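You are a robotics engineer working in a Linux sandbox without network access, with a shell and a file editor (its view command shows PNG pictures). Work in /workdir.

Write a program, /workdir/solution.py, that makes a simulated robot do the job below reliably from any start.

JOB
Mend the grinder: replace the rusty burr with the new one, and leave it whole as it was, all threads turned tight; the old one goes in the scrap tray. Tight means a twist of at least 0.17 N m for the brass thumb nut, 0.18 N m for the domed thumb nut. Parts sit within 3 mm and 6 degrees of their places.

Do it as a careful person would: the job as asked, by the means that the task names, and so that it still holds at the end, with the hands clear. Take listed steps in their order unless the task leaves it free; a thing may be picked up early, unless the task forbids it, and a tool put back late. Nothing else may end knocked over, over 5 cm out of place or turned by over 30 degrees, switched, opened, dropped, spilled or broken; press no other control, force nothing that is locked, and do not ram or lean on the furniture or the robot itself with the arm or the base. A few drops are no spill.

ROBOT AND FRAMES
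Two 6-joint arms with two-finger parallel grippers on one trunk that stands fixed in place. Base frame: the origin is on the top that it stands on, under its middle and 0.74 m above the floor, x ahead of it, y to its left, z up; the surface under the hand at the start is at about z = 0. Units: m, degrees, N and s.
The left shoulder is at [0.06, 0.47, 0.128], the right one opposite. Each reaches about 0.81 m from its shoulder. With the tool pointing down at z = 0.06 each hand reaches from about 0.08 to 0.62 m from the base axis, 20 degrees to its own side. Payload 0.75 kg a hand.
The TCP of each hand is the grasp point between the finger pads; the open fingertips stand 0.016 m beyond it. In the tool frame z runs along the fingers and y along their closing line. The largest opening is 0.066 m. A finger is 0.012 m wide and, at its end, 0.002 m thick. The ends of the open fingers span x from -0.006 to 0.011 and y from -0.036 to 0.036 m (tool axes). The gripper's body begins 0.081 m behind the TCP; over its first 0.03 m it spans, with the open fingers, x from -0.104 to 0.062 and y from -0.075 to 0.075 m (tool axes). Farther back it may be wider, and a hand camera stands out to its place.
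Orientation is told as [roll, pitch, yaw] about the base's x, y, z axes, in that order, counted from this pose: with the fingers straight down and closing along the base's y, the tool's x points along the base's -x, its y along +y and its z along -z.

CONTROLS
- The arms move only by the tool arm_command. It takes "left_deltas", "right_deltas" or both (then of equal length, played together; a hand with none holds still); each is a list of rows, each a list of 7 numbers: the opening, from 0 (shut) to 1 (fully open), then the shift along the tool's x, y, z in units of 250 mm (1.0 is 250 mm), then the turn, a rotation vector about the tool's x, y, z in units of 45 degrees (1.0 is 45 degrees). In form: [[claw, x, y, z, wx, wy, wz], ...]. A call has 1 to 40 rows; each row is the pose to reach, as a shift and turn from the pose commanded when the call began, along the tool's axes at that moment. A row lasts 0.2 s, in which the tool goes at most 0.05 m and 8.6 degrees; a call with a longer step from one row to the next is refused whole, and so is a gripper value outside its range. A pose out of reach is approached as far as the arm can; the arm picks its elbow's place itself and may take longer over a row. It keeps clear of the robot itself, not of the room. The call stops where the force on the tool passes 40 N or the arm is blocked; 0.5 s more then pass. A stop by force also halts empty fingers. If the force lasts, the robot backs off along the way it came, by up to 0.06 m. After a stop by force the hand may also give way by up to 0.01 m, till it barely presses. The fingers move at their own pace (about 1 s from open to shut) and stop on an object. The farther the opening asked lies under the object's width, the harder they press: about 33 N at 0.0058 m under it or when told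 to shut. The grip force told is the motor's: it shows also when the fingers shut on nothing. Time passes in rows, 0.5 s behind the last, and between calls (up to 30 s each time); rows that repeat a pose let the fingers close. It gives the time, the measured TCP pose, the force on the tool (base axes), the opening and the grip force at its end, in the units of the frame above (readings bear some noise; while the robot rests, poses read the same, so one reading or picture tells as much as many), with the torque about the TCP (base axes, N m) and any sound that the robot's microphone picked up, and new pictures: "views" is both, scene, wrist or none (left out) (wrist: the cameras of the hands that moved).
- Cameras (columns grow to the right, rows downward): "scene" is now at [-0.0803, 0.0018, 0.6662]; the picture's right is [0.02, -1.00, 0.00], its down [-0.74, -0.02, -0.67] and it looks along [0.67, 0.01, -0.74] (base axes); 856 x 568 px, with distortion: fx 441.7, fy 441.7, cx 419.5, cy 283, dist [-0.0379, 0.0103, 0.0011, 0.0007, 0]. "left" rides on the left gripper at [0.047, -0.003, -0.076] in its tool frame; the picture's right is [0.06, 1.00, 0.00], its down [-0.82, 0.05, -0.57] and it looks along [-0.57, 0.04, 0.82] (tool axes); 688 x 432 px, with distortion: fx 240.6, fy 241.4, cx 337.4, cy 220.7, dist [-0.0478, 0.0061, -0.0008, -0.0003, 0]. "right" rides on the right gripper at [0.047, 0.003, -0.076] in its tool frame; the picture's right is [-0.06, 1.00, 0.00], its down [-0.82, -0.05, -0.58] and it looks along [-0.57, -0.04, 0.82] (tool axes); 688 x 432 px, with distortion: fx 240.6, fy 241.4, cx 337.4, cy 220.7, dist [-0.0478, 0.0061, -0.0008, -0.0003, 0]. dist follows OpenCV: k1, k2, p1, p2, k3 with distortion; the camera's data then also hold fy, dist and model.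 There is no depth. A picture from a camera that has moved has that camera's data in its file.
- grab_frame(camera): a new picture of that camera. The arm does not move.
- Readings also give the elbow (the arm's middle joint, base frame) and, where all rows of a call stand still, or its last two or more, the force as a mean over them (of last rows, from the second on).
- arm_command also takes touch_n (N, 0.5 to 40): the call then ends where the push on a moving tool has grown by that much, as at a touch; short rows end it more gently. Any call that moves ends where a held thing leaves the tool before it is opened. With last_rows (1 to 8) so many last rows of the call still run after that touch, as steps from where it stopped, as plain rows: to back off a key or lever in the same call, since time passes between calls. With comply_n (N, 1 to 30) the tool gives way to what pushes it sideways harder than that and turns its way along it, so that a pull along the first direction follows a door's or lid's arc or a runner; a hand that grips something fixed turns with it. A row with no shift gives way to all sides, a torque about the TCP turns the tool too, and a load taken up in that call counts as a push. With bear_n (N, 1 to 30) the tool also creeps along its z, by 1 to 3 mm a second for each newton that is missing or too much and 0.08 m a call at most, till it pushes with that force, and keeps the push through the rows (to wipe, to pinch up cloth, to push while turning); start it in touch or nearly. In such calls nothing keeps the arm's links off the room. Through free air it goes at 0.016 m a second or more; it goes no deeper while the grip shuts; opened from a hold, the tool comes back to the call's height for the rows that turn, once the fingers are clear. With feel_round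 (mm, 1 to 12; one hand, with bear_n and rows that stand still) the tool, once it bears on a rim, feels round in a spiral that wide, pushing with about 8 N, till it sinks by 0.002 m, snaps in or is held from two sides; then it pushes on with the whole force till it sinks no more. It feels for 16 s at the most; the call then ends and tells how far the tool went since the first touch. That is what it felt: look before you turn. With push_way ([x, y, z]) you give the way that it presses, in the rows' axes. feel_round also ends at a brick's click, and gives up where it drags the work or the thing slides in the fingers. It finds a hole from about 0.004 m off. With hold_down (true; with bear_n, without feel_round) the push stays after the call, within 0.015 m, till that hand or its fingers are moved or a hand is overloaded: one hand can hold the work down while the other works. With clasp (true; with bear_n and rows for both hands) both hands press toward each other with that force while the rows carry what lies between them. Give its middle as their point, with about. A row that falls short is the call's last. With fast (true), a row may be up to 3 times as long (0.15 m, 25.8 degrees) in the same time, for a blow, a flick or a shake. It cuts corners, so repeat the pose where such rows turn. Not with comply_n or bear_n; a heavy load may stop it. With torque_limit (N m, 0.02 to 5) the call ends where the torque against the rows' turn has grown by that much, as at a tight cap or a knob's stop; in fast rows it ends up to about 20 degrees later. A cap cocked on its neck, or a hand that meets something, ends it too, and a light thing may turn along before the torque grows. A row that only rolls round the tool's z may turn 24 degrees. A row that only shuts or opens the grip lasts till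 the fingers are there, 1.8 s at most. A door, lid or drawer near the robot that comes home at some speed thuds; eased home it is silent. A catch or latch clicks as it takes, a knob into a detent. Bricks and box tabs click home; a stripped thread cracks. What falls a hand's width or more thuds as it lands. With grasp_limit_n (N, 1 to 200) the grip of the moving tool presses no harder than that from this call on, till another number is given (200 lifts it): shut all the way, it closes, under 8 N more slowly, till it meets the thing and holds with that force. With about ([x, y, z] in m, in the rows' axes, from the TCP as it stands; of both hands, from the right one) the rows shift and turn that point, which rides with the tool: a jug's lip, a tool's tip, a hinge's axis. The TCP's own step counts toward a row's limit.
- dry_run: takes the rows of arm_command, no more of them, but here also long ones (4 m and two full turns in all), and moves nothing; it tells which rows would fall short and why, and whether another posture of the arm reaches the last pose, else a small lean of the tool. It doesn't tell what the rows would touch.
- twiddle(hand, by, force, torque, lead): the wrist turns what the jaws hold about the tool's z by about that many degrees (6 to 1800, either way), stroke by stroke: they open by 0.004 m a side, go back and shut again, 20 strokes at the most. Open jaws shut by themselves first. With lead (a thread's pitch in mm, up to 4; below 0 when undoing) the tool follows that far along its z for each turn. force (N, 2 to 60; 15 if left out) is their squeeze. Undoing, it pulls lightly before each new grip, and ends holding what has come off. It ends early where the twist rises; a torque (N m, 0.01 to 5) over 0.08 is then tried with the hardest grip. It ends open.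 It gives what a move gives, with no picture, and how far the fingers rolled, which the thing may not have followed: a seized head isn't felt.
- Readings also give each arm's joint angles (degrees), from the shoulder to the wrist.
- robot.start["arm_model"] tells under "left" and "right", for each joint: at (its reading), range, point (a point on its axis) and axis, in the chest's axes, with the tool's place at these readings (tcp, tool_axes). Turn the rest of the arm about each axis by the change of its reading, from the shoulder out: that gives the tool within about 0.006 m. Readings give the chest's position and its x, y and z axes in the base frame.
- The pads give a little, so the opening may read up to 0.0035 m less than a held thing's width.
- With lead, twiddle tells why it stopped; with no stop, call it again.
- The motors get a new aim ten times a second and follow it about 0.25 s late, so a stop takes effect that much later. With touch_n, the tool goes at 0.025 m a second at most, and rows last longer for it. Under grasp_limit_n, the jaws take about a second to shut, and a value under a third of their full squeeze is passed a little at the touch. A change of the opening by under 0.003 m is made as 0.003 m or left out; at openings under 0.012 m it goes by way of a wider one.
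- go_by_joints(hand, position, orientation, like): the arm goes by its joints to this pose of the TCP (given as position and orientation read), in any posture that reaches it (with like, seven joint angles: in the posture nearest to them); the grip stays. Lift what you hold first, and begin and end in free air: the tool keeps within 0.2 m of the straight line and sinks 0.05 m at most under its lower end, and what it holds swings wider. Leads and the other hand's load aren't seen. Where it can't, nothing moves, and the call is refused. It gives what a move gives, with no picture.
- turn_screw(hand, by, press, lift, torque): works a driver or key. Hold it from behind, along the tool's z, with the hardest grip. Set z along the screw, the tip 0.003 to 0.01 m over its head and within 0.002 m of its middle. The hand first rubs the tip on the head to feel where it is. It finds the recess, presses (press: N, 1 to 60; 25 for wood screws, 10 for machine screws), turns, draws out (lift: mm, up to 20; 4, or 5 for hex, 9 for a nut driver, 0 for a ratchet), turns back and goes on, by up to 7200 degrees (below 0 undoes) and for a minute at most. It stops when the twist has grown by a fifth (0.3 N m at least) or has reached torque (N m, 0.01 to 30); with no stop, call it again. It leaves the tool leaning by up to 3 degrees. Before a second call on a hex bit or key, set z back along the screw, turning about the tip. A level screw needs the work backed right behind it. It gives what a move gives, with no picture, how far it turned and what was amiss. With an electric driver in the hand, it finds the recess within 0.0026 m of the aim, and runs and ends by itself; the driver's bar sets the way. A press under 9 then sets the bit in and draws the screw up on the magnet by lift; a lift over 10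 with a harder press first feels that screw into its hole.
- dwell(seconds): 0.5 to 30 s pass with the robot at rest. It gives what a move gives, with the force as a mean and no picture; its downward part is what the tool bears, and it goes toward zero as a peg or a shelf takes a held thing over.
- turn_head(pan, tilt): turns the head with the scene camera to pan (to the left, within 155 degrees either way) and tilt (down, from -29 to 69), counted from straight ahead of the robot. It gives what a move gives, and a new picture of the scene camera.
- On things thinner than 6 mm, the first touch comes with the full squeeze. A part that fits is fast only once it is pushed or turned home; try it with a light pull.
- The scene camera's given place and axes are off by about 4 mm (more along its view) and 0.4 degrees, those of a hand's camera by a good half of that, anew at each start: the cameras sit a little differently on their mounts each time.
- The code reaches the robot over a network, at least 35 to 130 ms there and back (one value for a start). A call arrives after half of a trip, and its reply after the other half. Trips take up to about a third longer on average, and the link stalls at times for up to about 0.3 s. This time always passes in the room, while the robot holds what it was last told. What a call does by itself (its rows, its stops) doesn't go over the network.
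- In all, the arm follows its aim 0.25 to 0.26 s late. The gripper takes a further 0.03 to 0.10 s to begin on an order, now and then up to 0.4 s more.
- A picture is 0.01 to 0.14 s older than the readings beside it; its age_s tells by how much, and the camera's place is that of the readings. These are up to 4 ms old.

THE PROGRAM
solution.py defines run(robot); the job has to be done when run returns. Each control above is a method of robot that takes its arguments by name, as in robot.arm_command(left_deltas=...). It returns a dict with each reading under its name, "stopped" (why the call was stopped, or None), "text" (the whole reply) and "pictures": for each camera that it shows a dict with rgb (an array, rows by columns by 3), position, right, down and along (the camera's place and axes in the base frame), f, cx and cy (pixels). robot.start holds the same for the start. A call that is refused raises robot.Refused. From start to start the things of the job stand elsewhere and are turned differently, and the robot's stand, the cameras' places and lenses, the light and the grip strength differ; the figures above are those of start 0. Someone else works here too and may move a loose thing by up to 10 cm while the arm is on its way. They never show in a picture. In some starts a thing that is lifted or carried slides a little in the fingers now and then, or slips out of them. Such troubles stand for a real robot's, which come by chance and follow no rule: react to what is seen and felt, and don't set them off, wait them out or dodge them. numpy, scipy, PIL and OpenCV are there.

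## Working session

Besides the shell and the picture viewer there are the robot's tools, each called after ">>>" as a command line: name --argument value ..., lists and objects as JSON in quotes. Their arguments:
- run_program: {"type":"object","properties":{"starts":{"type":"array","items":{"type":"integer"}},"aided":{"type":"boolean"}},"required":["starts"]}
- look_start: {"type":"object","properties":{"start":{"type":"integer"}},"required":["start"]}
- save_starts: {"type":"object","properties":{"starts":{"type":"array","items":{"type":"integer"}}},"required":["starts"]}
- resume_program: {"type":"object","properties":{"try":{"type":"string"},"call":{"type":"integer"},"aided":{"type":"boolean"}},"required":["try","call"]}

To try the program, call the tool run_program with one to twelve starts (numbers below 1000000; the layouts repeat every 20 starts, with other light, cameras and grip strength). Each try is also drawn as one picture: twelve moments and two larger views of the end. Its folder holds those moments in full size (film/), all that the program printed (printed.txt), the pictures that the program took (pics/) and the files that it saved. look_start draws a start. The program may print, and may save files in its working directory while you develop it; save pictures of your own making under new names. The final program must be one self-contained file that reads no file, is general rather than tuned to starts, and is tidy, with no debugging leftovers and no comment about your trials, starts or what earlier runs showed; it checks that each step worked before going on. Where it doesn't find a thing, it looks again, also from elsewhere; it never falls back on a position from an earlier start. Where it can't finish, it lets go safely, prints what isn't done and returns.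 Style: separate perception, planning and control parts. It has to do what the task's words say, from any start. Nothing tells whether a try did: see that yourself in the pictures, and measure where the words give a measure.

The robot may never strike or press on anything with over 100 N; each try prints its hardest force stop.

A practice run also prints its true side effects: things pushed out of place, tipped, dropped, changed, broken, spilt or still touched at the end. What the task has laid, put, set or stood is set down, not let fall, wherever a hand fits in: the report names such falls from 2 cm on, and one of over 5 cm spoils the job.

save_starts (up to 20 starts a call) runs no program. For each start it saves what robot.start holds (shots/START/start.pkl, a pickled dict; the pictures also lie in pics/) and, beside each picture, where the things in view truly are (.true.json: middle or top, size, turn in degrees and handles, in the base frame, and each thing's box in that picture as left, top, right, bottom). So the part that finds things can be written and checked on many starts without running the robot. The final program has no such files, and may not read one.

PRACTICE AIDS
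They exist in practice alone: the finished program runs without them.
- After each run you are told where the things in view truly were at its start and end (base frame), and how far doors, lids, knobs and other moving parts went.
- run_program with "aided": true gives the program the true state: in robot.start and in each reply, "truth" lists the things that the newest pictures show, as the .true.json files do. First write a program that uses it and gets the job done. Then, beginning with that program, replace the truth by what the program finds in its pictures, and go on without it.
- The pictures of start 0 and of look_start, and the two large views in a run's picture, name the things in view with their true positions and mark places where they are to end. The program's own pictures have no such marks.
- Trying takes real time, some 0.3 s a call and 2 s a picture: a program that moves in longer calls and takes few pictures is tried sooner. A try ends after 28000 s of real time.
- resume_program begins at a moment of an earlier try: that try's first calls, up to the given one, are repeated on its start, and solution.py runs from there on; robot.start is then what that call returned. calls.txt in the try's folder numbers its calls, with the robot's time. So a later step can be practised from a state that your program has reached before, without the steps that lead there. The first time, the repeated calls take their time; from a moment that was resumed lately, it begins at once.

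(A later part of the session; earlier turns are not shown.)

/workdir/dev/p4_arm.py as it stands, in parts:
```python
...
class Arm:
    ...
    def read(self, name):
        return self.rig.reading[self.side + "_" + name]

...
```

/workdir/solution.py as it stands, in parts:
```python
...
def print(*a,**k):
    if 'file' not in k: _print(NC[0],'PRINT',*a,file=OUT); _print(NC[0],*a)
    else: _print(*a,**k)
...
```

```bash
cd /workdir/dev; sed -n 301,700p p5_job.py
```

```text
            self.move(arm, pose((*line[:2, 3], arm.pose[2, 3] + min(rise, 0.03)), line[:3, :3]), 0.008)
            if arm.read("wrist_force")[2] < -14 - self.load.kind.weight:
                arm.relax()
                self.wiggle(arm)
        raise Trouble(f"the {self.load.name} does not come free")

    # ---- putting ----

    def tool_for(self, frame, height=0.0):
        """The pose of the tool that holds the load at a height over a pose."""
        return shifted(frame, height * UP) @ inverse(self.held)

    def height_over(self, arm, frame):
        return (arm.pose @ self.held)[2, 3] - frame[2, 3]

    def lower(self, arm, frame, gate=None):
        """Lowers the load toward a pose till it bears on something."""
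        aim, idle = self.height_over(arm, frame), 0
        while aim > -0.022 and idle < 4:
            before = self.height_over(arm, frame)
            wary = before < 0.016 or gate is not None and -0.024 < before - gate < 0.012
            step = 0.0025 if wary else 0.006
            touching = before < (gate or 0.004) + step
            aim = (min(aim, before) if touching else before) - step
            stopped = self.feel(arm, self.tool_for(frame, aim), touching)
            progress = (before - self.height_over(arm, frame)) / step
            idle = idle + 1 if progress < 0.25 else 0
            if stopped or arm.read("wrist_force")[2] + self.load.kind.weight > (7 if progress < 0.5 else 14):
                return

    def wiggle(self, arm):
        """Rocks the load a little to all sides; tells whether it sank."""
        centre = arm.pose
        for radius in (0.001, 0.002):
            for angle in np.radians(np.arange(0, 360, 90) + 45000 * radius):
                step = np.r_[radius * np.cos(angle), radius * np.sin(angle), -0.003, 0, 0, 2 * np.cos(angle)]
                self.feel(arm, nudged(centre, step))
                if arm.pose[2, 3] < centre[2, 3] - 0.0018:
                    return True
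        return False

    def release(self, arm, frame, seated=False):
        """Lets go of the load, which is then taken to be in that pose, and draws the hand up."""
        arm.relax()
        self.load.frame, self.load.seated, self.load = frame, seated, None
        arm.set_opening(self.girth + FINGER_ROOM)
        self.move(arm, shifted(arm.pose, 0.035 * UP))

    def hover(self, arm, goal, height=HOVER):
        """Carries the load to a height over its goal; gives the pose that it is to take there."""
        put = self.planner.plan_put(arm, self.load, self.held, goal)
        if put is None:
            raise Trouble(f"there is no way to put the {self.load.name} down")
        self.travel(arm, self.tool_for(put[1], height))
        return put[1]

    def set_down(self, arm, goal):
        """Stands the load on the board or in the tray."""
        thing, world = self.load, self.world
        frame = self.hover(arm, goal)
        self.sight_load(arm, arm.picture())
        if goal == "tray":
            if not self.find_tray(chain([self.rig.look(0, 56)], self.bench_views())):
                raise Lost("the scrap tray is not where it was")
            frame = self.hover(arm, goal)
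        self.lower(arm, frame)
        height = self.height_over(arm, frame)
        if height > 0.013:
            world.shunned.append((thing.kind.shape, frame))
            raise Trouble(f"something is in the way of the {thing.name}")
        load = arm.pose @ self.held
        floor = height + carry(frame, thing.kind.shape.corners)[:, 2].min()
        self.release(arm, upright(*load[:2, 3], floor, yaw_of(load)))
        if tilt_of(load) > 15:
            thing.lose(thing.frame)
        else:
            self.insist(arm, thing, wide=True)
            thing.placed = goal == "tray" and world.in_tray(thing)

    def line_up(self, arm, aim, height, wide=False):
        """Holds the load over a pose in the grinder's frame, by pictures of both unless the load hides the grinder."""
        for attempt in range(4):
            view = arm.picture()
            hidden = self.load is self.world.hopper
            seen = (self.fix(arm, view, wide and attempt == 0) or hidden) & self.sight_load(arm, view)
            tool = self.tool_for(self.world.body @ aim, height)
            miss = difference(tool, arm.pose)
            if seen and np.hypot(*miss[:2]) < 0.001 and abs(miss[2]) < 0.004:
                return
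            self.check(arm, arm.settle(tool, height=0.003))
        if not seen:
            raise Trouble(f"the {self.load.name} is not seen over its seat")

    def mount(self, arm):
        """Puts the load on its seat, and tightens it if it is a nut."""
        thing, kind, world = self.load, self.load.kind, self.world
        aim = inverse(world.body) @ self.hover(arm, "seat", kind.clear)
        self.line_up(arm, aim, kind.clear - 0.003, wide=True)
        if kind.clear - kind.gate > 0.02:
            self.move(arm, self.tool_for(world.body @ aim, kind.gate + 0.018), 0.008)
            self.line_up(arm, aim, kind.gate + 0.012)
        self.sink(arm, aim)
        if kind.thread:
            self.screw(arm, thing)
        else:
            self.release(arm, world.body @ (aim @ CRANK_SAG if kind is CRANK_KIND else aim), seated=True)
        self.inspect(arm, thing)

    def sink(self, arm, aim):
        """Lowers the load along its shaft or stud; where it catches, eases it up and lines it up anew."""
        kind, floor = self.load.kind, (self.world.body @ aim)[2, 3]
        for attempt in range(6):
            self.lower(arm, self.world.body @ aim, kind.gate)
            view = arm.picture()
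            self.fix(arm, view)
            self.sight_load(arm, view, floor + kind.thread)
            height = self.height_over(arm, self.world.body @ aim)
            if height < kind.thread - 0.0045:
                raise Trouble(f"the {self.load.name} has missed its seat")
            if height < ((kind.thread + kind.gate) / 2 if kind.thread else 0.0035):
                return
            if attempt % 2 == 0 or not self.wiggle(arm):
                arm.relax()
                self.lift(arm, floor + height + 0.007)
                self.line_up(arm, aim, height + 0.005)
        raise Trouble(f"the {self.load.name} does not go onto its seat")

    def inspect(self, arm, thing):
        """Checks that a part sits on its seat, if need be from farther off."""
        world = self.world
        views = self.close_views(carry(world.seat(thing), thing.kind.shape.middle), 0.18, 2)
        nearby = [thing.frame] if self.sight(arm, thing) else []
        for frame in chain(nearby, (find_on_seat(view, world, thing) for view in views)):
            if frame is not None:
                thing.frame, seat = frame, world.seat(thing)
                thing.placed = np.linalg.norm(difference(frame, seat)[:3]) < 0.0028
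                if thing.placed and thing is world.hopper:
                    thing.frame = upright(*frame[:2, 3], seat[2, 3], yaw_of(frame))
                if thing.placed:
                    return
        raise Trouble(f"the {thing.name} does not sit right")

    # ---- threads ----

    def centre(self, arm, thing, yaw, drop=0.0):
        """Looks at a nut between the open fingers and centres them on it; gives its height over its seat."""
        thing.frame = shifted(thing.frame, -drop * UP)
        self.insist(arm, thing)
        height = thing.frame[2, 3] - self.world.seat(thing)[2, 3]
        if height < -0.003:
            thing.lose(thing.frame)
            raise Lost(f"the {thing.name} is not on its thread")
        self.check(arm, arm.settle(upright(*thing.frame[:3, 3]) @ grasp_for(thing.kind, yaw), side=0.001))
        arm.relax()
        return height

    @staticmethod
    def strokes(arm, kind, sweep, count, **options):
        """Grips, turns clockwise by sweep, lets go and turns back, count times."""
        wide = kind.opening
        return arm.roll([(0, 0), (0, sweep), (0, sweep), (wide, sweep), (wide, 0), (wide, 0)] * count, **options)

    def roll_to(self, arm, kind, turning, share):
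        """Turns the open fingers to a share of the clockwise stroke."""
        angle = share * turning.sweep - turning.used(arm.yaw)
        if abs(angle) > 3:
            self.check(arm, arm.roll([(kind.opening, angle)] * 2))

    @staticmethod
    def most_strokes(sweep):
        return 40 // (4 + 2 * int(np.ceil(sweep / 23.5)))

    def unscrew(self, arm, thing):
        """Turns a nut off its thread, pulling at it after each of the last strokes; ends with it in the grip."""
        kind, turning = thing.kind, self.turning(arm, thing)
        sweep, per_stroke = turning.sweep, turning.sweep / 360 * PITCH
        self.roll_to(arm, kind, turning, 1)
        turned, count = 0.0, 0
        while turned < 2 * kind.thread:
            height = max(turned, self.centre(arm, thing, turning.first - sweep, -count * per_stroke))
            count = min(self.most_strokes(sweep), int((kind.thread - 0.0005 - height) / per_stroke))
            if count > 0:
                self.check(arm, self.strokes(arm, kind, -sweep, count))
            else:
                count, self.held = 1, inverse(arm.pose) @ shifted(thing.frame, per_stroke * UP)
                self.check(arm, arm.roll([(0, 0), (0, -sweep), (0, -sweep)]))
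                if self.comes_off(arm, 0.0018, 8):
                    return
                self.check(arm, arm.roll([(kind.opening, 0), (kind.opening, sweep), (kind.opening, sweep)]))
            turned += count * per_stroke
        raise Trouble(f"the {thing.name} does not come off its thread")

    def turning(self, arm, thing):
        turning = self.planner.turning(arm, thing)
        if turning is None:
            raise Trouble(f"there is no room to turn the {thing.name}")
        return turning

    def screw(self, arm, thing):
        """Starts the held nut on its thread, runs it down and tightens it."""
        kind, turning = thing.kind, self.turning(arm, thing)
        sweep, wide = turning.sweep, kind.opening
        self.check(arm, arm.roll([(0, sweep), (0, sweep)]))
        arm.relax()
        thing.frame, thing.seated, self.load = upright(*(arm.pose @ self.held)[:3, 3]), True, None
        self.check(arm, arm.roll([(wide, 0), (wide, -sweep), (wide, -sweep)]))
        self.run_down(arm, thing, turning)
        for _ in range(3):
            if thing is self.world.dome and not self.crank_within(arm, turning, 1.5):
                self.straighten_crank()
                self.approach(thing, Grasp(arm, grasp_for(kind, turning.first - yaw_of(thing.frame)), kind.girth))
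            self.tighten(arm, thing, turning)
            if thing is not self.world.dome or self.crank_within(arm, turning, 3.5):
                return self.move(arm, shifted(arm.pose, 0.022 * UP))
            self.roll_to(arm, kind, turning, 1)
            self.check(arm, self.strokes(arm, kind, -sweep, 1))
            self.roll_to(arm, kind, turning, 0)
        raise Trouble("the crank does not stay straight")

    def run_down(self, arm, thing, turning):
        """Spins a nut down till it is about a turn from its seat."""
        per_stroke = turning.sweep / 360 * PITCH
        turned, count = per_stroke, 0
        while turned < 2 * thing.kind.thread:
            left = self.centre(arm, thing, turning.first, count * per_stroke)
            count = min(self.most_strokes(turning.sweep), int((left - 0.0012) / per_stroke))
            if count < 1:
                return
            self.check(arm, self.strokes(arm, thing.kind, turning.sweep, count))
            turned += count * per_stroke
        raise Trouble(f"the {thing.name} does not run down its thread")

    def tighten(self, arm, thing, turning):
        free = []
        for _ in range(8):
            for _ in range(1 if turning.sweep > 120 else 3):
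                if self.snug(arm, thing.kind, turning, free):
                    return
            self.centre(arm, thing, turning.first)
        raise Trouble(f"the {thing.name} does not get tight")

    def crank_within(self, arm, turning, limit):
        """Whether the crank, which has play on its square, is seen within so many degrees of its place."""
        crank = self.world.crank
        for share in (0, 0.5, 1):
            self.roll_to(arm, DOMED_KIND, turning, share)
            view = arm.picture()
            self.fix(arm, view)
            seat = self.world.seat(crank)
            match = see_part(view, CRANK, seat, [0.0007, 0.0007, 0.0005], [1.5, 0.5, 5], self.world.solids(crank), 16)
            if match.share > 0.35 and match.count > 18:
                crank.frame = match.frame
                self.roll_to(arm, DOMED_KIND, turning, 0)
                return abs(wrap(yaw_of(match.frame) - yaw_of(seat))) < limit
        return False

    def straighten_crank(self):
        """Shuts the fingers on the crank's knob where it ought to be."""
        self.move(self.busy, shifted(self.busy.pose, 0.025 * UP))
        plan = self.planner.plan_knob(self.busy)
        if plan is None:
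            raise Trouble("the crank's knob cannot be reached")
        arm, tool = plan
        aim = inverse(self.world.body) @ tool
        self.travel(arm, shifted(tool, KNOB_KIND.clear * UP))
        arm.set_opening(FULL_OPENING)
        self.fix(arm, arm.picture(), wide=True)
        self.move(arm, self.world.body @ aim)
        self.fix(arm, arm.picture())
        arm.settle(self.world.body @ aim, height=0.003)
        arm.set_opening(0.0)
        arm.set_opening(KNOB_KIND.opening)
        self.world.crank.frame = self.world.seat(self.world.crank)
        self.move(arm, shifted(arm.pose, KNOB_KIND.clear * UP))

    def snug(self, arm, kind, turning, free):
        """One slow stroke that feels for the seat, and there tightens the nut; tells whether it is tight."""
        sweep, tight = turning.sweep, False
        if arm.roll([(0, 0), (0, sweep), (0, sweep)], pace=8, torque_limit=0.1):
            friction, twists = np.clip(np.median(free or [0.06]), 0.03, 0.15), [0, 0]
            while not tight and turning.used(arm.yaw) < sweep + 2:
                if len(twists) > 8 and max(twists[-3:]) < friction + 0.07:
                    break
                arm.roll([(0, 2.0)] * 3)
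                twists.append(arm.read("ft_torque")[2])
                tight = np.mean(twists[-2:]) > friction + self.TIGHT
        else:
            free.append(arm.read("ft_torque")[2])
        arm.set_opening(kind.opening)
        if not tight:
            self.roll_to(arm, kind, turning, 0)
        return tight

    # ---- whole steps ----

    def bring(self, thing, goal):
        """Brings a part to its goal, or first frees it, stands it up or puts it where the other arm reaches it."""
        plan = self.planner.plan_move(thing, goal, self.busy)
        if plan is None:
            buried = self.world.hopper.seated and thing.raised and not thing.seated
            thing.lose(thing.frame)
            thing.buried = buried
            raise Trouble(f"the {thing.name} cannot be reached where it lies")
        thing, goal, grasp = plan
        self.take(thing, grasp)
        if goal == "seat":
            self.mount(grasp.arm)
        else:
            self.set_down(grasp.arm, goal)

    def put_away(self, arm):
        """Sets the load aside or, where that cannot be done, lowers it onto whatever is under it."""
        thing, seat = self.load, self.world.seat(self.load)
        position = (arm.pose @ self.held)[:3, 3]
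        try:
            threaded = distance_across(position, seat[:3, 3]) < 0.01
            self.lift(arm, seat[2, 3] + thing.kind.clear if threaded else position[2] + 0.015)
            self.set_down(arm, "aside")
            if thing.frame is not None:
                thing.lose(thing.frame)
        except Trouble:
            if self.load:
                self.lower(arm, shifted(arm.pose @ self.held, -(arm.pose @ self.held)[2, 3] * UP))
                thing.lose(arm.pose @ self.held)
                self.release(arm, None)

    def withdraw(self):
        """Empties the working hand and draws it up."""
        arm = self.busy
        if self.load:
            self.put_away(arm)
        elif arm is not None:
            arm.relax()
            if arm.opening == 0:
                arm.set_opening(min(max(arm.width, 0.01) + FINGER_ROOM, FULL_OPENING))
            with suppress(Trouble):
                self.move(arm, shifted(arm.pose, 0.03 * UP))


# ======================================================================================
# The job
# ======================================================================================

MOST_STEPS, MOST_SETBACKS = 48, 14


def mend(worker):
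    """Works step by step from what is known to be where, and takes up the work again after a setback."""
    setbacks, upset, unsure = 0, False, True
    worker.clear_view()
    for _ in range(MOST_STEPS):
        try:
            if upset:
                worker.withdraw()
            if unsure:
                worker.survey()
            upset = unsure = False
            worker.find_all()
            step = worker.planner.next_step()
            if step is None:
                return
            worker.bring(*step)
        except Trouble as trouble:
            print(f"Setback: {trouble}")
            setbacks, upset, unsure = setbacks + 1, True, unsure or not isinstance(trouble, Lost)
            if setbacks > MOST_SETBACKS:
                break
    raise Impasse("too much went wrong")


def run(robot):
    worker = Worker(robot)
    try:
        mend(worker)
        print("The grinder has its new burr and is whole again; the rusty burr is in the scrap tray.")
    except Exception as error:
        undone = ", ".join(thing.name for thing in worker.world.things if not thing.placed)
        print(f"Not finished: {error}. Not in place: {undone}.")
        with suppress(Trouble):
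            worker.withdraw()
    with suppress(Trouble):
        worker.rest()
```

```bash
cd /workdir/dev; sed -n 30,55p p2b_world.py; cat devlog.py e_full.py e_drop.py e_res.py
```

```text
def lattice(xs, ys, pitch, z=0.0):
    x, y = np.meshgrid(np.arange(*xs, pitch), np.arange(*ys, pitch))
    return np.c_[x.ravel(), y.ravel(), np.full(x.size, z)]


def headings(period, step):
    return [upright(0, 0, 0, yaw) for yaw in np.arange(0, period, step)]


class World:
    """Where everything is believed to be. The grinder's body is the landmark that the arms are aligned to."""

    BENCH = ((0.0, 0.60), (-0.62, 0.62))

    def __init__(self, shoulders):
        self.body, self.board, self.tray = np.eye(4), None, None
        self.shunned = []       # (shape, pose) pairs: places that proved bad for setting a part down
        self.fixtures = [(MAST, np.eye(4))] + [(FOOT, upright(*shoulder, 0)) for shoulder in shoulders]
        self.dome = Thing("domed nut", DOMED_KIND, upright(0, 0, 0.151))
        self.crank = Thing("crank", CRANK_KIND, upright(0, 0, 0.139))
        self.nuts = [Thing(f"{place} brass nut", BRASS_KIND, upright(x, y, 0.089))
                     for place, (x, y) in zip(("front", "rear"), STUDS)]
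        self.hopper = Thing("hopper", HOPPER_KIND, upright(0, 0, 0.085))
        self.old_burr = Thing("rusty burr", BURR_KIND, upright(0, 0, 0.085))
import pickle, os, sys, time, traceback
LOG=[]; NC=[0]; TR=[None]; STATE={}; OUT=open('trace.txt','w',buffering=1)
def mm(v): return np.round(np.asarray(v)*1e3,1).tolist()
def say(*a): print(NC[0],*a,file=OUT)
_print=print
def print(*a,**k):
    if 'file' not in k: _print(NC[0],'PRINT',*a,file=OUT); _print(NC[0],*a)
    else: _print(*a,**k)
_call=Rig.call
def _lcall(self,name,**k):
    r=_call(self,name,**k); NC[0]+=1
    if r.get('truth'): TR[0]=r['truth']
    LOG.append((name,k,{a:b for a,b in r.items() if a not in('pictures','truth','text')},NC[0]))
    if name=='turn_head': LOG.append(('look','scene',dict(truth=TR[0],cam={k:v for k,v in r['pictures']['scene'].items() if k!='rgb'}),NC[0]))
    snd=[l for l in r['text'].split('\n') if not l.startswith(('left_','right_','chest','head pan','t:','left joints','right joints'))]
    if snd and name=='arm_command': say('   >>',' | '.join(snd)[:200])
    return r
def _lgrab(self,camera):
    r=self.robot.grab_frame(camera=camera); NC[0]+=1; TR[0]=r.get('truth'); a=[a for a in self.arms if a.side==camera][0]
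    LOG.append(('grab',camera,dict(truth=TR[0],tool=a.pose,mount=a.mount,width=a.width,cam={k:v for k,v in r['pictures'][camera].items() if k!='rgb'}),NC[0])); return r['pictures'][camera]
Rig.call=_lcall; Rig.grab=_lgrab
NAMES={'domed nut':'domed thumb nut','front brass nut':'brass thumb nut','rear brass nut':'brass thumb nut','hopper':'iron hopper','new burr':'burr'}
def tru(thing,F):
    c=[t for t in TR[0] or [] if t['name']==NAMES.get(thing.name,thing.name)]
    if not c: return ''
    p=carry(F,thing.kind.shape.middle) if F is not None else np.zeros(3); t=min(c,key=lambda t:np.linalg.norm(t['centre']-p))
    return 'TRUE d=%s tilt %s yaw %s'%(np.round((p-t['centre'])*1e3).astype(int).tolist(),t['tilt'],t['yaw'])+(' at %s'%t['centre'] if np.linalg.norm(p-t['centre'])>.02 else '')
def st(a): return 'p %s F %s Tz %s w %.1f/%.0f'%(mm(a.pose[:3,3]),a.read('wrist_force'),a.read('ft_torque')[2],a.width*1e3,a.read('grip_force'))
def hook(cls,name,pre=None,post=None):
    f=getattr(cls,name) if cls else globals()[name]
    def g(*a,**k):
        if pre: pre(*a,**k)
        r=f(*a,**k)
        if post: post(r,*a,**k)
        return r
    if cls: setattr(cls,name,g)
    else: globals()[name]=g
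LAST={}
def _keep(r,view,shape,expected,*a,**k):
    LAST.setdefault('m',[]).append(r)
    if LOG and LOG[-1][0]=='grab': LOG[-1][2].setdefault('fits',[]).append((view.frame,expected,r.frame,r.share,r.count))
hook(None,'see_part',post=_keep); hook(None,'see_load',post=_keep)
def fr(F): return None if F is None else (np.round(F[:3,3]*1e3).astype(int).tolist(),round(tilt_of(F)),round(yaw_of(F)))
hook(Worker,'crank_within',post=lambda r,w,a,*x:say('    crank_within',r,'%.1f'%(yaw_of(w.world.crank.frame)-yaw_of(w.world.body)),_shares(),tru(w.world.crank,w.world.crank.frame)))
hook(None,'see_tool',post=lambda r,v,tool,*a,**k:say('    fix',mm(difference(r.frame,tool)[:3]),difference(r.frame,tool)[3:].round(1).tolist(),'%.2f'%r.share,r.count,'w%.0f'%r.worth()))
def _shares():
    M=LAST.pop('m',[]); m=max(M,key=lambda m:m.share,default=None)
    return '' if m is None else '%.2f/%d#%d'%(m.share,m.count,[x is m for x in M].index(True))
hook(Worker,'sight',post=lambda r,w,a,t,*x,**k:say('    sight',t.name,r,_shares(),mm((inverse(w.world.seat(t))@t.frame)[:3,3] if t.seated else t.frame[:3,3]),turn_of(t.frame).round(0).tolist() if t.kind.yaws else 'tl %.0f'%tilt_of(t.frame),tru(t,t.frame)))
hook(Worker,'sight_load',post=lambda r,w,a,*x,**k:say('    load',_shares(),'H',mm(w.held[:3,3]),'rel',mm((inverse(w.world.seat(w.load))@a.pose@w.held)[:3,3]),turn_of(a.pose@w.held).round(1).tolist(),tru(w.load,a.pose@w.held)))
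hook(Worker,'move',post=lambda r,w,a,T,*x,**k:say('      move miss',mm(difference(a.pose,T)[:3]),st(a)))
hook(Worker,'feel',post=lambda r,w,a,T,*x,**k:say('      feel miss',mm(difference(a.pose,T)[:3]),st(a)))
hook(Worker,'travel',post=lambda r,w,a,T,*x,**k:say('   travel',a.side,'miss',mm(difference(a.pose,T)[:3]),'q',a.joints.round().tolist(),st(a)))
hook(Arm,'roll',post=lambda r,a,keys,*x,**k:say('      roll',len(keys),max(keys,key=lambda k:abs(k[1]))[1],st(a),'yaw %.0f'%a.yaw))
hook(Worker,'comes_off',post=lambda r,w,a,*x:say('    pull',r,st(a)))
hook(Worker,'lower',post=lambda r,w,a,F,*x,**k:say('   lowered %.1f'%(w.height_over(a,F)*1e3),st(a)))
hook(Worker,'wiggle',post=lambda r,w,a,*x,**k:say('   wiggle',r,st(a)))
hook(None,'part_guesses',post=lambda r,v,w,t,*a,**k:(_shares(),say('   guesses',t.name,[('%.2f %.2f/%d'%(m,f.share,f.count),fr(f.frame)) for m,f in r[:3]],tru(t,r[0][1].frame) if r else '')))
hook(None,'recognise',post=lambda r,v,w,t,p:say('   recognise',t.name,fr(r),tru(t,r)))
hook(None,'find_on_seat',post=lambda r,v,w,t:say('   on_seat',t.name,_shares(),None if r is None else mm((inverse(w.seat(t))@r)[:3,3]),tru(t,r)))
hook(World,'take_in',post=lambda r,w,v:say('   take_in',r,fr(w.body),fr(w.board)))
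hook(None,'best_of',post=lambda r,v,s,*a,**k:s is TRAY and say('   tray',[('%.2f %.2f/%d'%(m,f.share,f.count),fr(f.frame)) for m,f in r[:3]]))
hook(Worker,'survey',post=lambda r,w:say('   survey',mm(w.rig.scene_shift),fr(w.world.body),[a.offsets.round(1).tolist() for a in w.arms]))
hook(Worker,'take',pre=lambda w,t,g:say('  TAKE',t.name,g.arm.side,'lean %.0f'%tilt_of(g.tool(t)[:3,:3]@TOOL_DOWN),'t',w.rig.reading['t']))
def snap(w,*key):
    rob=w.rig.robot; rd=w.rig.reading; w.rig.robot=None; w.rig.reading={k:v for k,v in rd.items() if k not in('pictures','truth')}
    names={id(v):k for k,v in globals().items() if isinstance(v,(Shape,Kind))}
    import io; b=io.BytesIO()
    class P(pickle.Pickler):
        def persistent_id(s,o):
            if id(o) in names: return names[id(o)]
            if isinstance(o,type) and globals().get(o.__name__) is o and o.__name__ in('Worker','Rig','Arm','Chain','World','Thing','Planner','Turning','Grasp','Alignment'): return o.__name__
    try: P(b).dump(w); STATE[NC[0]]=(key,b.getvalue())
    except Exception as e: say('snapfail',e)
    w.rig.robot=rob; w.rig.reading=rd
def unsnap(robot,path,call):
    import io; key,b=pickle.load(open(path+'/state.pkl','rb'))[call]
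    class U(pickle.Unpickler):
        def persistent_load(s,k): return globals()[k]
    w=U(io.BytesIO(b)).load(); w.rig.robot=robot; w.rig.reading.update(robot.start); NC[0]=call; return w,key
def _find(w,t):
    snap(w,t.name,'find'); say('FIND',t.name,fr(t.last),'t',w.rig.reading['t'])
hook(Worker,'find',pre=_find)
def _bring(w,t,goal): snap(w,t.name,goal); say('BRING',t.name,goal,'t',w.rig.reading['t'])
hook(Worker,'bring',pre=_bring)
def _withdraw(w): snap(w,'withdraw'); say('WITHDRAW')
hook(Worker,'withdraw',pre=_withdraw)
_mend=mend
def mend(w):
    try: _mend(w)
    except Exception: say(traceback.format_exc()); raise
def guarded(f):
    try: f()
    except Exception as e: say(traceback.format_exc()); print('FAILED at call',NC[0],repr(e)[:150])
    finally: pickle.dump(LOG,open('log.pkl','wb')); pickle.dump(STATE,open('state.pkl','wb')); print('cpu %.0f'%time.process_time())
_run=run
def run(robot):
    guarded(lambda:_run(robot))
DROP=dict(n=0,rng=None,at=None,w=None,seen={})
def _hover(w,a,goal,*x):
    DROP['w']=w; key=(w.load.name,goal); first=key not in DROP['seen']; DROP['seen'][key]=1
    p=0.12 if w.load.name=='hopper' else 0.42
    if first and DROP['n']<5 and DROP['rng'].random()<p: DROP['at']=DROP['rng'].uniform(0.05,1.0); DROP['n']+=1
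hook(Worker,'hover',pre=_hover)
_route=Planner.route
def _droute(self,arm,tool,opening,load=None,margin=0.014):
    way=_route(self,arm,tool,opening,load,margin)
    if DROP['at'] is None or not load: return way
    s=DROP['at']*len(way); DROP['at']=None; i=min(int(s),len(way)-1); pts=[arm.joints+arm.offsets,*way]
    for q in way[:i]+[next(arm.chain.blend(pts[i],pts[i+1],[s-i]))]: arm.swing(q)
    print('DROP',DROP['w'].load.name,np.round(arm.pose[:3,3],2).tolist()); arm.send([np.eye(4)],[arm.width+.008]); arm.send([np.eye(4)],[0.0])
    if arm.width>.01: arm.send([np.eye(4)],[arm.width+.012]); arm.go(shifted(arm.pose,.03*UP)); arm.send([np.eye(4)],[0.0])
    DROP['w'].check_grip(arm)
    return way[i:]
Planner.route=_droute
def run(robot):
    DROP['rng']=np.random.default_rng(int(robot.start['pictures']['scene']['rgb'].astype(int).sum())%99991)
    guarded(lambda:_run(robot))
class Done(BaseException): pass
DROP=dict(n=0,rng=np.random.default_rng(CFG.get('seed',1)),at=None,w=None,bad=0)
MOST_STEPS,MOST_SETBACKS=120,60
def _hover(w,a,goal,*x):
    DROP['w']=w
    if (w.load.name,goal)==CFG['key']:
        if DROP['n']>=len(CFG['drops']):
            if not CFG.get('go_on'): raise Done()
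        else: DROP['at']=CFG['drops'][DROP['n']]; DROP['n']+=1; DROP['bad']=0
hook(Worker,'hover',pre=_hover)
def _wd(w):
    DROP['bad']+=1
    if DROP['bad']>CFG.get('bad',4): raise Done()
hook(Worker,'withdraw',pre=_wd)
_route=Planner.route
def _droute(self,arm,tool,opening,load=None,margin=0.014):
    way=_route(self,arm,tool,opening,load,margin)
    if DROP['at'] is None or not load: return way
    d=DROP['at']; DROP['at']=None; pts=[arm.joints+arm.offsets,*way]
    _,i,q=min(((abs(distance_across(arm.chain.tool_at(q)[:3,3],tool[:3,3])-d),i,q) for i in range(len(way)) for q in arm.chain.blend(pts[i],pts[i+1],np.linspace(0.02,1,50))),key=lambda x:x[0])
    for q in way[:i]+[q]: arm.swing(q)
    print('DROP',DROP['w'].load.name,d,np.round(arm.pose[:3,3],2).tolist()); arm.send([np.eye(4)],[arm.width+.008]); arm.send([np.eye(4)],[0.0])
    if arm.width>.01: arm.send([np.eye(4)],[arm.width+.012]); arm.go(shifted(arm.pose,.03*UP)); arm.send([np.eye(4)],[0.0])
    DROP['w'].check_grip(arm)
    return way[i:]
Planner.route=_droute
def run(robot):
    w,key=unsnap(robot,'/workdir/runs/'+CFG['run'],CFG['call'])
    if not hasattr(w.planner,'turnings'): w.planner.turnings={}
    sv=Worker.survey; first=[1]
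    def once(s):
        if first: first.pop()
        else: sv(s)
    Worker.survey=once; Worker.clear_view=lambda s:key==('withdraw',) and s.withdraw()
    def go():
        try: mend(w); print('whole')
        except Done: print('done',DROP['n'],DROP['bad'])
    guarded(go)
```

```bash
cd /workdir/dev; mkdir -p old21; cp p[0-5]*.py old21/; awk 'length>120 {print FILENAME":"FNR": "length}' p[0-5]*.py; cat ed.py; cat > fin.sh <<'E'
cd /workdir/dev; cat p0_head.py p1_shapes.py p1b_parts.py p2_fit.py p2b_world.py p3a_chain.py p3b_plan.py p4_arm.py p5_job.py | sed -e :a -e '/^\n*$/{$d;N;ba' -e '}' > ../solution.py
E
cat > unused.py <<'E'
import ast,re,collections
src=open('/workdir/solution.py').read(); t=ast.parse(src)
names=collections.Counter(re.findall(r'[A-Za-z_]\w*',re.sub(r'""".*?"""|#.*?\n','\n',src,flags=re.S)))
for n in ast.walk(t):
    if isinstance(n,(ast.FunctionDef,ast.ClassDef)) and names[n.name]<2: print('def',n.name)
    if isinstance(n,ast.Attribute) and isinstance(n.ctx,ast.Store) and names[n.attr]<2: print('attr',n.attr)
    if isinstance(n,(ast.Import,ast.ImportFrom)):
        for a in n.names:
            if names[a.asname or a.name]<2: print('imp',a.name)
    if isinstance(n,ast.FunctionDef):
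        loads={x.id for x in ast.walk(n) if isinstance(x,ast.Name) and isinstance(x.ctx,ast.Load)}
        st={x.id for x in ast.walk(n) if isinstance(x,ast.Name) and isinstance(x.ctx,ast.Store)}|{a.arg for a in n.args.args}
        u=st-loads-{'_','self'}
        if u: print('local',n.name,u)
for n in t.body:
    if isinstance(n,ast.Assign):
        for x in ast.walk(n):
            if isinstance(x,ast.Name) and isinstance(x.ctx,ast.Store) and names[x.id]<2: print('const',x.id)
import builtins
top={x.id for x in ast.walk(t) if isinstance(x,ast.Name) and isinstance(x.ctx,ast.Store)}|{x.name for x in ast.walk(t) if isinstance(x,(ast.FunctionDef,ast.ClassDef,ast.ExceptHandler))}|{a.arg for x in ast.walk(t) if isinstance(x,ast.arguments) for a in x.args+x.kwonlyargs+[v for v in (x.vararg,x.kwarg) if v]}|{a.asname or a.name for x in ast.walk(t) if isinstance(x,(ast.Import,ast.ImportFrom)) for a in x.names}|set(dir(builtins))
print('undefined',{x.id for x in ast.walk(t) if isinstance(x,ast.Name)}-top)
E
sh fin.sh; python unused.py; W=130 sh /workdir/tr.sh 021 18 700 1300 "mv|feel|fix|roll|travel|>>|guesses|load|pull|lowered|take_in" | head -120
```

```text
p1_shapes.py:140: 121
p2_fit.py:240: 122
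p2b_world.py:118: 124
p3b_plan.py:116: 123
p3b_plan.py:152: 122
p3b_plan.py:159: 124
p3b_plan.py:160: 121
p3b_plan.py:261: 132
p3b_plan.py:306: 123
p4_arm.py:91: 123
p5_job.py:218: 127
class Ed:
    def __init__(s,f): s.f='/workdir/dev/'+f; s.t=open(s.f).read()
    def r(s,a,b,n=1):
        assert s.t.count(a)==n,(s.f,s.t.count(a),a[:70]); s.t=s.t.replace(a,b); return s
    def cut(s,a,z,b=''):
        assert s.t.count(a)==1,(s.f,s.t.count(a),a[:70]); i=s.t.index(a); j=s.t.index(z,i+1); s.t=s.t[:i]+b+s.t[j:]; return s
    def w(s): open(s.f,'w').write(s.t)
local outline {'eye'}
def on_level
undefined set()
703 BRING crank seat t 1207.3
703 TAKE crank left lean 0 t 1207.3
707 sight crank True 0.82/107#0 [440.2,141.5,11.9] [-1.0,1.0,0.0] TRUE d=[0,1,1] tilt 0 yaw -90.0
708 mv [3.4,-3.2,3.9] p [443.6,138.2,59.4] F [1.3,-0.6,1.2] Tz 0.05 w 29.2/0
709 sight crank True 0.75/99#0 [440.4,141.6,12.4] [-1.0,1.0,0.0] TRUE d=[1,1,1] tilt 0 yaw -90.0
712 mv [1.7,-0.7,5.4] p [442.2,140.9,39.4] F [1.6,-1.3,1.1] Tz -0.04 w 29.2/0
713 sight crank True 0.81/106#0 [440.2,141.5,12.0] [-1.0,1.0,0.0] TRUE d=[0,1,0] tilt 0 yaw -90.0
717 mv [-0.2,0.0,-6.6] p [439.6,141.9,47.1] F [1.4,0.4,-4.2] Tz 0.01 w 17.6/33
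718 mv [0.9,-0.8,0.9] p [440.7,141.1,54.6] F [6.2,-5.6,-1.5] Tz 0.0 w 17.6/33
720 PRINT DROP crank 0.13 [0.41,0.12,0.17]
722 PRINT Setback: the crank slipped out of the hand
722 WITHDRAW
725 mv [0.2,0.2,4.7] p [411.1,116.0,205.8] F [-5.6,5.6,-3.3] Tz 0.02 w 21.1/0
725 FIND crank ([410,115,151],0,0) t 1233.4
732 recognise crank ([415,138,11],0,-5) TRUE d=[1,1,-1] tilt 0 yaw -96.0
732 BRING crank seat t 1253.5
732 TAKE crank left lean 20 t 1253.5
736 sight crank True 0.92/107#32 [414.9,137.6,12.1] [-1.0,0.0,-6.0] TRUE d=[1,1,1] tilt 0 yaw -96.0
737 mv [1.3,0.4,3.6] p [416.5,141.4,58.9] F [0.6,0.2,2.6] Tz -0.08 w 29.0/0
738 sight crank True 0.92/100#0 [415.0,137.8,12.1] [-1.0,1.0,-6.0] TRUE d=[1,1,1] tilt 0 yaw -96.0
739 mv [-0.4,-0.4,0.1] p [415.0,140.8,33.4] F [1.4,-0.6,1.7] Tz -0.07 w 29.0/0
740 sight crank True 0.89/85#0 [415.1,137.9,11.8] [-0.0,0.0,-6.0] TRUE d=[1,1,0] tilt 0 yaw -96.0
744 mv [-2.4,1.1,-5.2] p [412.8,142.8,46.6] F [0.8,0.3,-4.5] Tz 0.07 w 17.6/33
745 mv [0.2,-0.7,0.7] p [415.4,140.9,52.4] F [0.1,-0.1,-4.3] Tz 0.02 w 17.6/33
748 PRINT DROP crank 0.09 [0.38,0.1,0.21]
750 PRINT Setback: the crank slipped out of the hand
750 WITHDRAW
753 mv [-0.8,-0.1,2.1] p [374.4,103.8,240.2] F [-4.7,3.9,-2.8] Tz 0.01 w 21.1/0
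753 FIND crank ([376,100,189],1,-4) t 1287.0
760 recognise crank ([403,149,20],76,-3) TRUE d=[3,-2,-4] tilt 87 yaw -100.0
760 BRING crank seat t 1313.3
760 TAKE crank left lean 15 t 1313.3
764 sight crank True 0.74/107#32 [401.9,150.9,22.2] [9.0,85.0,-7.0] TRUE d=[1,0,0] tilt 87 yaw -100.0
764 PRINT Setback: the left arm cannot reach [0.413 0.065 0.07 ]
764 WITHDRAW
766 mv [0.3,0.1,-3.3] p [414.9,62.7,99.8] F [-5.4,5.0,-0.3] Tz 0.03 w 33.7/0
778 survey [7.1,-2.9,0.0] ([295,57,12],0,-2) [[1.8,0.3,-0.0,-3.6,-1.2,-2.3],[0.8,0.2,-0.4,-1.7,-0.7,-1.2]]
778 BRING crank seat t 1375.4
778 TAKE crank left lean 15 t 1375.4
782 sight crank True 0.67/94#0 [402.0,149.6,21.9] [9.0,85.0,-6.0] TRUE d=[1,-1,-2] tilt 87 yaw -100.0
783 mv [-0.3,0.0,-0.8] p [412.0,63.4,53.1] F [-4.4,5.1,1.0] Tz -0.05 w 33.7/0
784 sight crank True 0.70/100#0 [401.7,149.6,21.5] [8.0,85.0,-8.0] TRUE d=[1,-1,0] tilt 87 yaw -100.0
785 mv [-0.5,0.8,-6.0] p [410.3,64.3,28.2] F [9.2,-9.9,-0.3] Tz -0.01 w 33.7/0
786 sight crank True 0.66/79#0 [401.6,150.1,20.9] [7.0,87.0,-10.0] TRUE d=[0,-1,0] tilt 87 yaw -100.0
792 mv [-0.5,1.0,-3.0] p [410.1,63.8,52.4] F [0.9,0.0,-4.3] Tz 0.03 w 23.4/33
811 mv [-1.8,0.6,-3.9] p [284.3,363.5,72.7] F [0.1,0.9,-3.4] Tz -0.03 w 33.5/0
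811 FIND crank ([289,280,12],0,-178) t 1429.8
818 recognise crank ([291,280,11],0,-179) TRUE d=[2,0,-1] tilt 0 yaw 91.0
818 BRING crank seat t 1453.1
818 TAKE crank left lean 0 t 1453.1
822 sight crank True 0.90/119#0 [290.2,280.4,11.7] [-0.0,1.0,-179.0] TRUE d=[2,0,0] tilt 0 yaw 91.0
823 mv [0.0,0.2,1.3] p [290.2,280.5,56.5] F [1.3,-0.7,1.7] Tz -0.03 w 29.0/0
824 sight crank True 0.83/109#0 [290.0,280.3,11.9] [-0.0,0.0,-179.0] TRUE d=[2,0,0] tilt 0 yaw 91.0
825 mv [0.6,-0.2,0.5] p [290.6,280.0,33.8] F [0.8,-0.6,2.4] Tz -0.09 w 29.0/0
826 sight crank True 0.77/100#0 [290.2,280.2,12.2] [-0.0,-0.0,-180.0] TRUE d=[2,0,0] tilt 0 yaw 91.0
830 mv [-0.9,0.8,-2.2] p [289.7,280.6,50.8] F [0.4,0.6,-3.4] Tz 0.0 w 17.6/33
833 PRINT DROP crank 0 [0.3,0.06,0.21]
835 PRINT Setback: the crank slipped out of the hand
835 WITHDRAW
838 mv [0.3,-0.5,0.3] p [296.9,57.6,236.8] F [-4.3,7.3,-3.5] Tz 0.01 w 21.1/0
838 FIND crank ([295,58,187],0,-2) t 1497.7
841 on_seat crank 0.26/31#0 None TRUE d=[-223,156,-23] tilt 87 yaw 73.0 at [0.223,-0.156,0.023]
843 on_seat crank 0.21/29#4 None TRUE d=[-223,156,-23] tilt 87 yaw 73.0 at [0.223,-0.156,0.023]
849 recognise crank ([224,139,106],62,85) TRUE d=[43,277,90] tilt 87 yaw 73.0 at [0.223,-0.156,0.023]
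849 BRING crank aside t 1533.9
849 TAKE crank left lean 15 t 1533.9
853 sight crank False 0.73/37#16 [223.9,139.3,106.3] [48.0,-48.0,76.0] TRUE d=[43,277,90] tilt 87 yaw 73.0 at [0.223,-0.156,0.023]
854 sight crank False 0.26/9#0 [223.9,139.3,106.3] [48.0,-48.0,76.0] TRUE d=[43,277,90] tilt 87 yaw 73.0 at [0.223,-0.156,0.023]
854 PRINT Setback: the crank is not where it should be
854 WITHDRAW
856 mv [-1.2,0.6,-5.1] p [306.3,115.8,196.0] F [0.8,-0.9,-3.0] Tz 0.02 w 34.0/0
856 FIND crank ([224,139,106],62,85) t 1555.2
865 recognise crank None TRUE d=[-223,156,-23] tilt 87 yaw 73.0 at [0.223,-0.156,0.023]
871 recognise crank ([231,-202,22],88,161) TRUE d=[3,1,1] tilt 87 yaw 73.0
871 BRING crank seat t 1645.5
871 TAKE crank right lean 38 t 1645.5
874 sight crank True 0.76/107#16 [229.2,-201.8,21.4] [-114.0,18.0,121.0] TRUE d=[2,1,-1] tilt 87 yaw 73.0
876 mv [1.0,0.4,0.4] p [229.0,-113.4,55.1] F [-0.1,1.1,2.0] Tz -0.08 w 34.0/0
877 sight crank True 0.72/71#0 [229.3,-202.1,21.0] [-113.0,18.0,122.0] TRUE d=[2,0,-1] tilt 87 yaw 73.0
878 mv [-0.9,0.3,-0.7] p [227.3,-113.8,31.8] F [-0.5,0.6,1.3] Tz -0.05 w 34.0/0
879 sight crank True 0.73/101#0 [229.4,-202.3,21.7] [-115.0,18.0,121.0] TRUE d=[2,0,-1] tilt 87 yaw 73.0
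883 mv [0.5,-0.8,-3.3] p [228.8,-115.7,49.0] F [0.3,0.2,-3.5] Tz 0.05 w 23.8/33
905 mv [0.6,-0.6,-1.2] p [150.7,-142.6,61.8] F [-0.4,0.4,-3.8] Tz 0.08 w 33.7/0
906 sight crank True 0.77/105#0 [159.2,-58.2,-0.3] [0.0,-0.0,-3.0] TRUE d=[4,1,0] tilt 0 yaw -93.0
906 BRING crank seat t 1713.8
906 TAKE crank right lean 20 t 1713.8
910 sight crank True 0.94/76#0 [159.2,-59.0,-0.0] [-0.0,-0.0,-3.0] TRUE d=[4,0,0] tilt 0 yaw -93.0
911 mv [0.1,-0.8,0.1] p [159.1,-63.2,45.3] F [0.7,-0.2,1.8] Tz 0.03 w 28.6/0
912 sight crank True 0.86/72#0 [159.3,-58.9,0.1] [-1.0,-0.0,-3.0] TRUE d=[4,0,1] tilt 0 yaw -93.0
913 mv [-1.0,0.7,-0.1] p [158.1,-61.6,23.3] F [0.5,0.8,1.5] Tz -0.01 w 28.6/0
914 sight crank True 0.87/76#0 [159.4,-58.3,-0.4] [0.0,-0.0,-3.0] TRUE d=[4,1,-1] tilt 0 yaw -93.0
918 mv [-0.8,-1.8,-4.7] p [158.3,-63.9,37.6] F [-0.8,0.7,-4.2] Tz -0.04 w 17.6/34
919 mv [0.9,-0.5,0.7] p [160.0,-62.6,43.0] F [0.3,0.6,-4.1] Tz -0.05 w 17.6/33
922 PRINT DROP crank 0.05 [0.25,0.04,0.21]
924 PRINT Setback: the crank slipped out of the hand
924 WITHDRAW
927 mv [-0.4,1.3,0.1] p [250.2,38.0,238.8] F [-2.5,-6.0,-2.8] Tz -0.01 w 21.1/0
927 FIND crank ([251,40,187],1,-3) t 1740.1
937 recognise crank ([86,-215,9],84,172) TRUE d=[4,0,1] tilt 87 yaw 82.0
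937 BRING crank seat t 1805.1
937 TAKE crank right lean 48 t 1805.1
943 sight crank True 0.73/104#0 [87.2,-214.6,10.2] [119.0,-11.0,126.0] TRUE d=[6,0,1] tilt 87 yaw 82.0
945 mv [1.0,1.3,0.5] p [130.8,-136.0,44.1] F [1.5,0.7,2.2] Tz 0.07 w 33.8/0
946 sight crank True 0.77/101#0 [86.8,-214.8,9.7] [120.0,-10.0,127.0] TRUE d=[5,0,0] tilt 87 yaw 82.0
948 mv [-0.0,-1.4,1.2] p [127.9,-137.9,21.9] F [-0.3,-1.0,1.6] Tz 0.05 w 33.8/0
949 sight crank True 0.71/52#0 [87.4,-214.5,9.8] [120.0,-11.0,126.0] TRUE d=[6,0,1] tilt 87 yaw 82.0
955 mv [1.1,1.0,-1.5] p [130.6,-136.4,39.5] F [0.1,0.1,-3.8] Tz -0.12 w 23.9/33
975 mv [-0.8,-0.3,-2.4] p [252.2,-86.8,77.0] F [-0.7,0.9,-3.9] Tz -0.1 w 33.8/0
976 sight crank True 1.00/42#0 [321.3,-37.9,14.8] [0.0,-0.0,-59.0] TRUE d=[5,0,3] tilt 0 yaw -149.0
976 BRING crank seat t 1896.7
976 TAKE crank right lean 0 t 1896.7
979 sight crank True 0.80/48#0 [319.5,-38.0,14.2] [-0.0,-0.0,-59.0] TRUE d=[3,0,2] tilt 0 yaw -149.0
981 mv [-0.1,-0.5,2.4] p [247.7,-81.0,72.0] F [0.6,1.7,1.5] Tz 0.02 w 33.8/0
982 sight crank True 0.79/46#0 [321.0,-37.8,13.1] [0.0,-0.0,-59.0] TRUE d=[5,0,1] tilt 0 yaw -149.0
983 mv [-0.4,0.0,-0.3] p [249.0,-80.6,46.1] F [0.2,1.0,1.9] Tz 0.01 w 33.8/0
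984 sight crank True 0.81/48#0 [321.2,-37.6,12.2] [-0.0,0.0,-59.0] TRUE d=[5,0,0] tilt 0 yaw -149.0
991 mv [-0.4,-1.0,-3.3] p [249.2,-80.0,61.7] F [0.6,0.5,-3.8] Tz 0.0 w 23.6/33
992 mv [-0.2,-0.1,-0.5] p [249.4,-79.1,64.9] F [0.4,0.1,-4.0] Tz -0.01 w 23.6/33
1011 mv [-1.9,-0.7,-2.5] p [275.4,-243.0,76.7] F [0.3,-0.4,-3.0] Tz -0.02 w 33.5/0
1012 sight crank True 0.80/53#0 [280.1,-159.3,12.9] [0.0,-0.0,-2.0] TRUE d=[4,2,1] tilt 0 yaw -92.0
```

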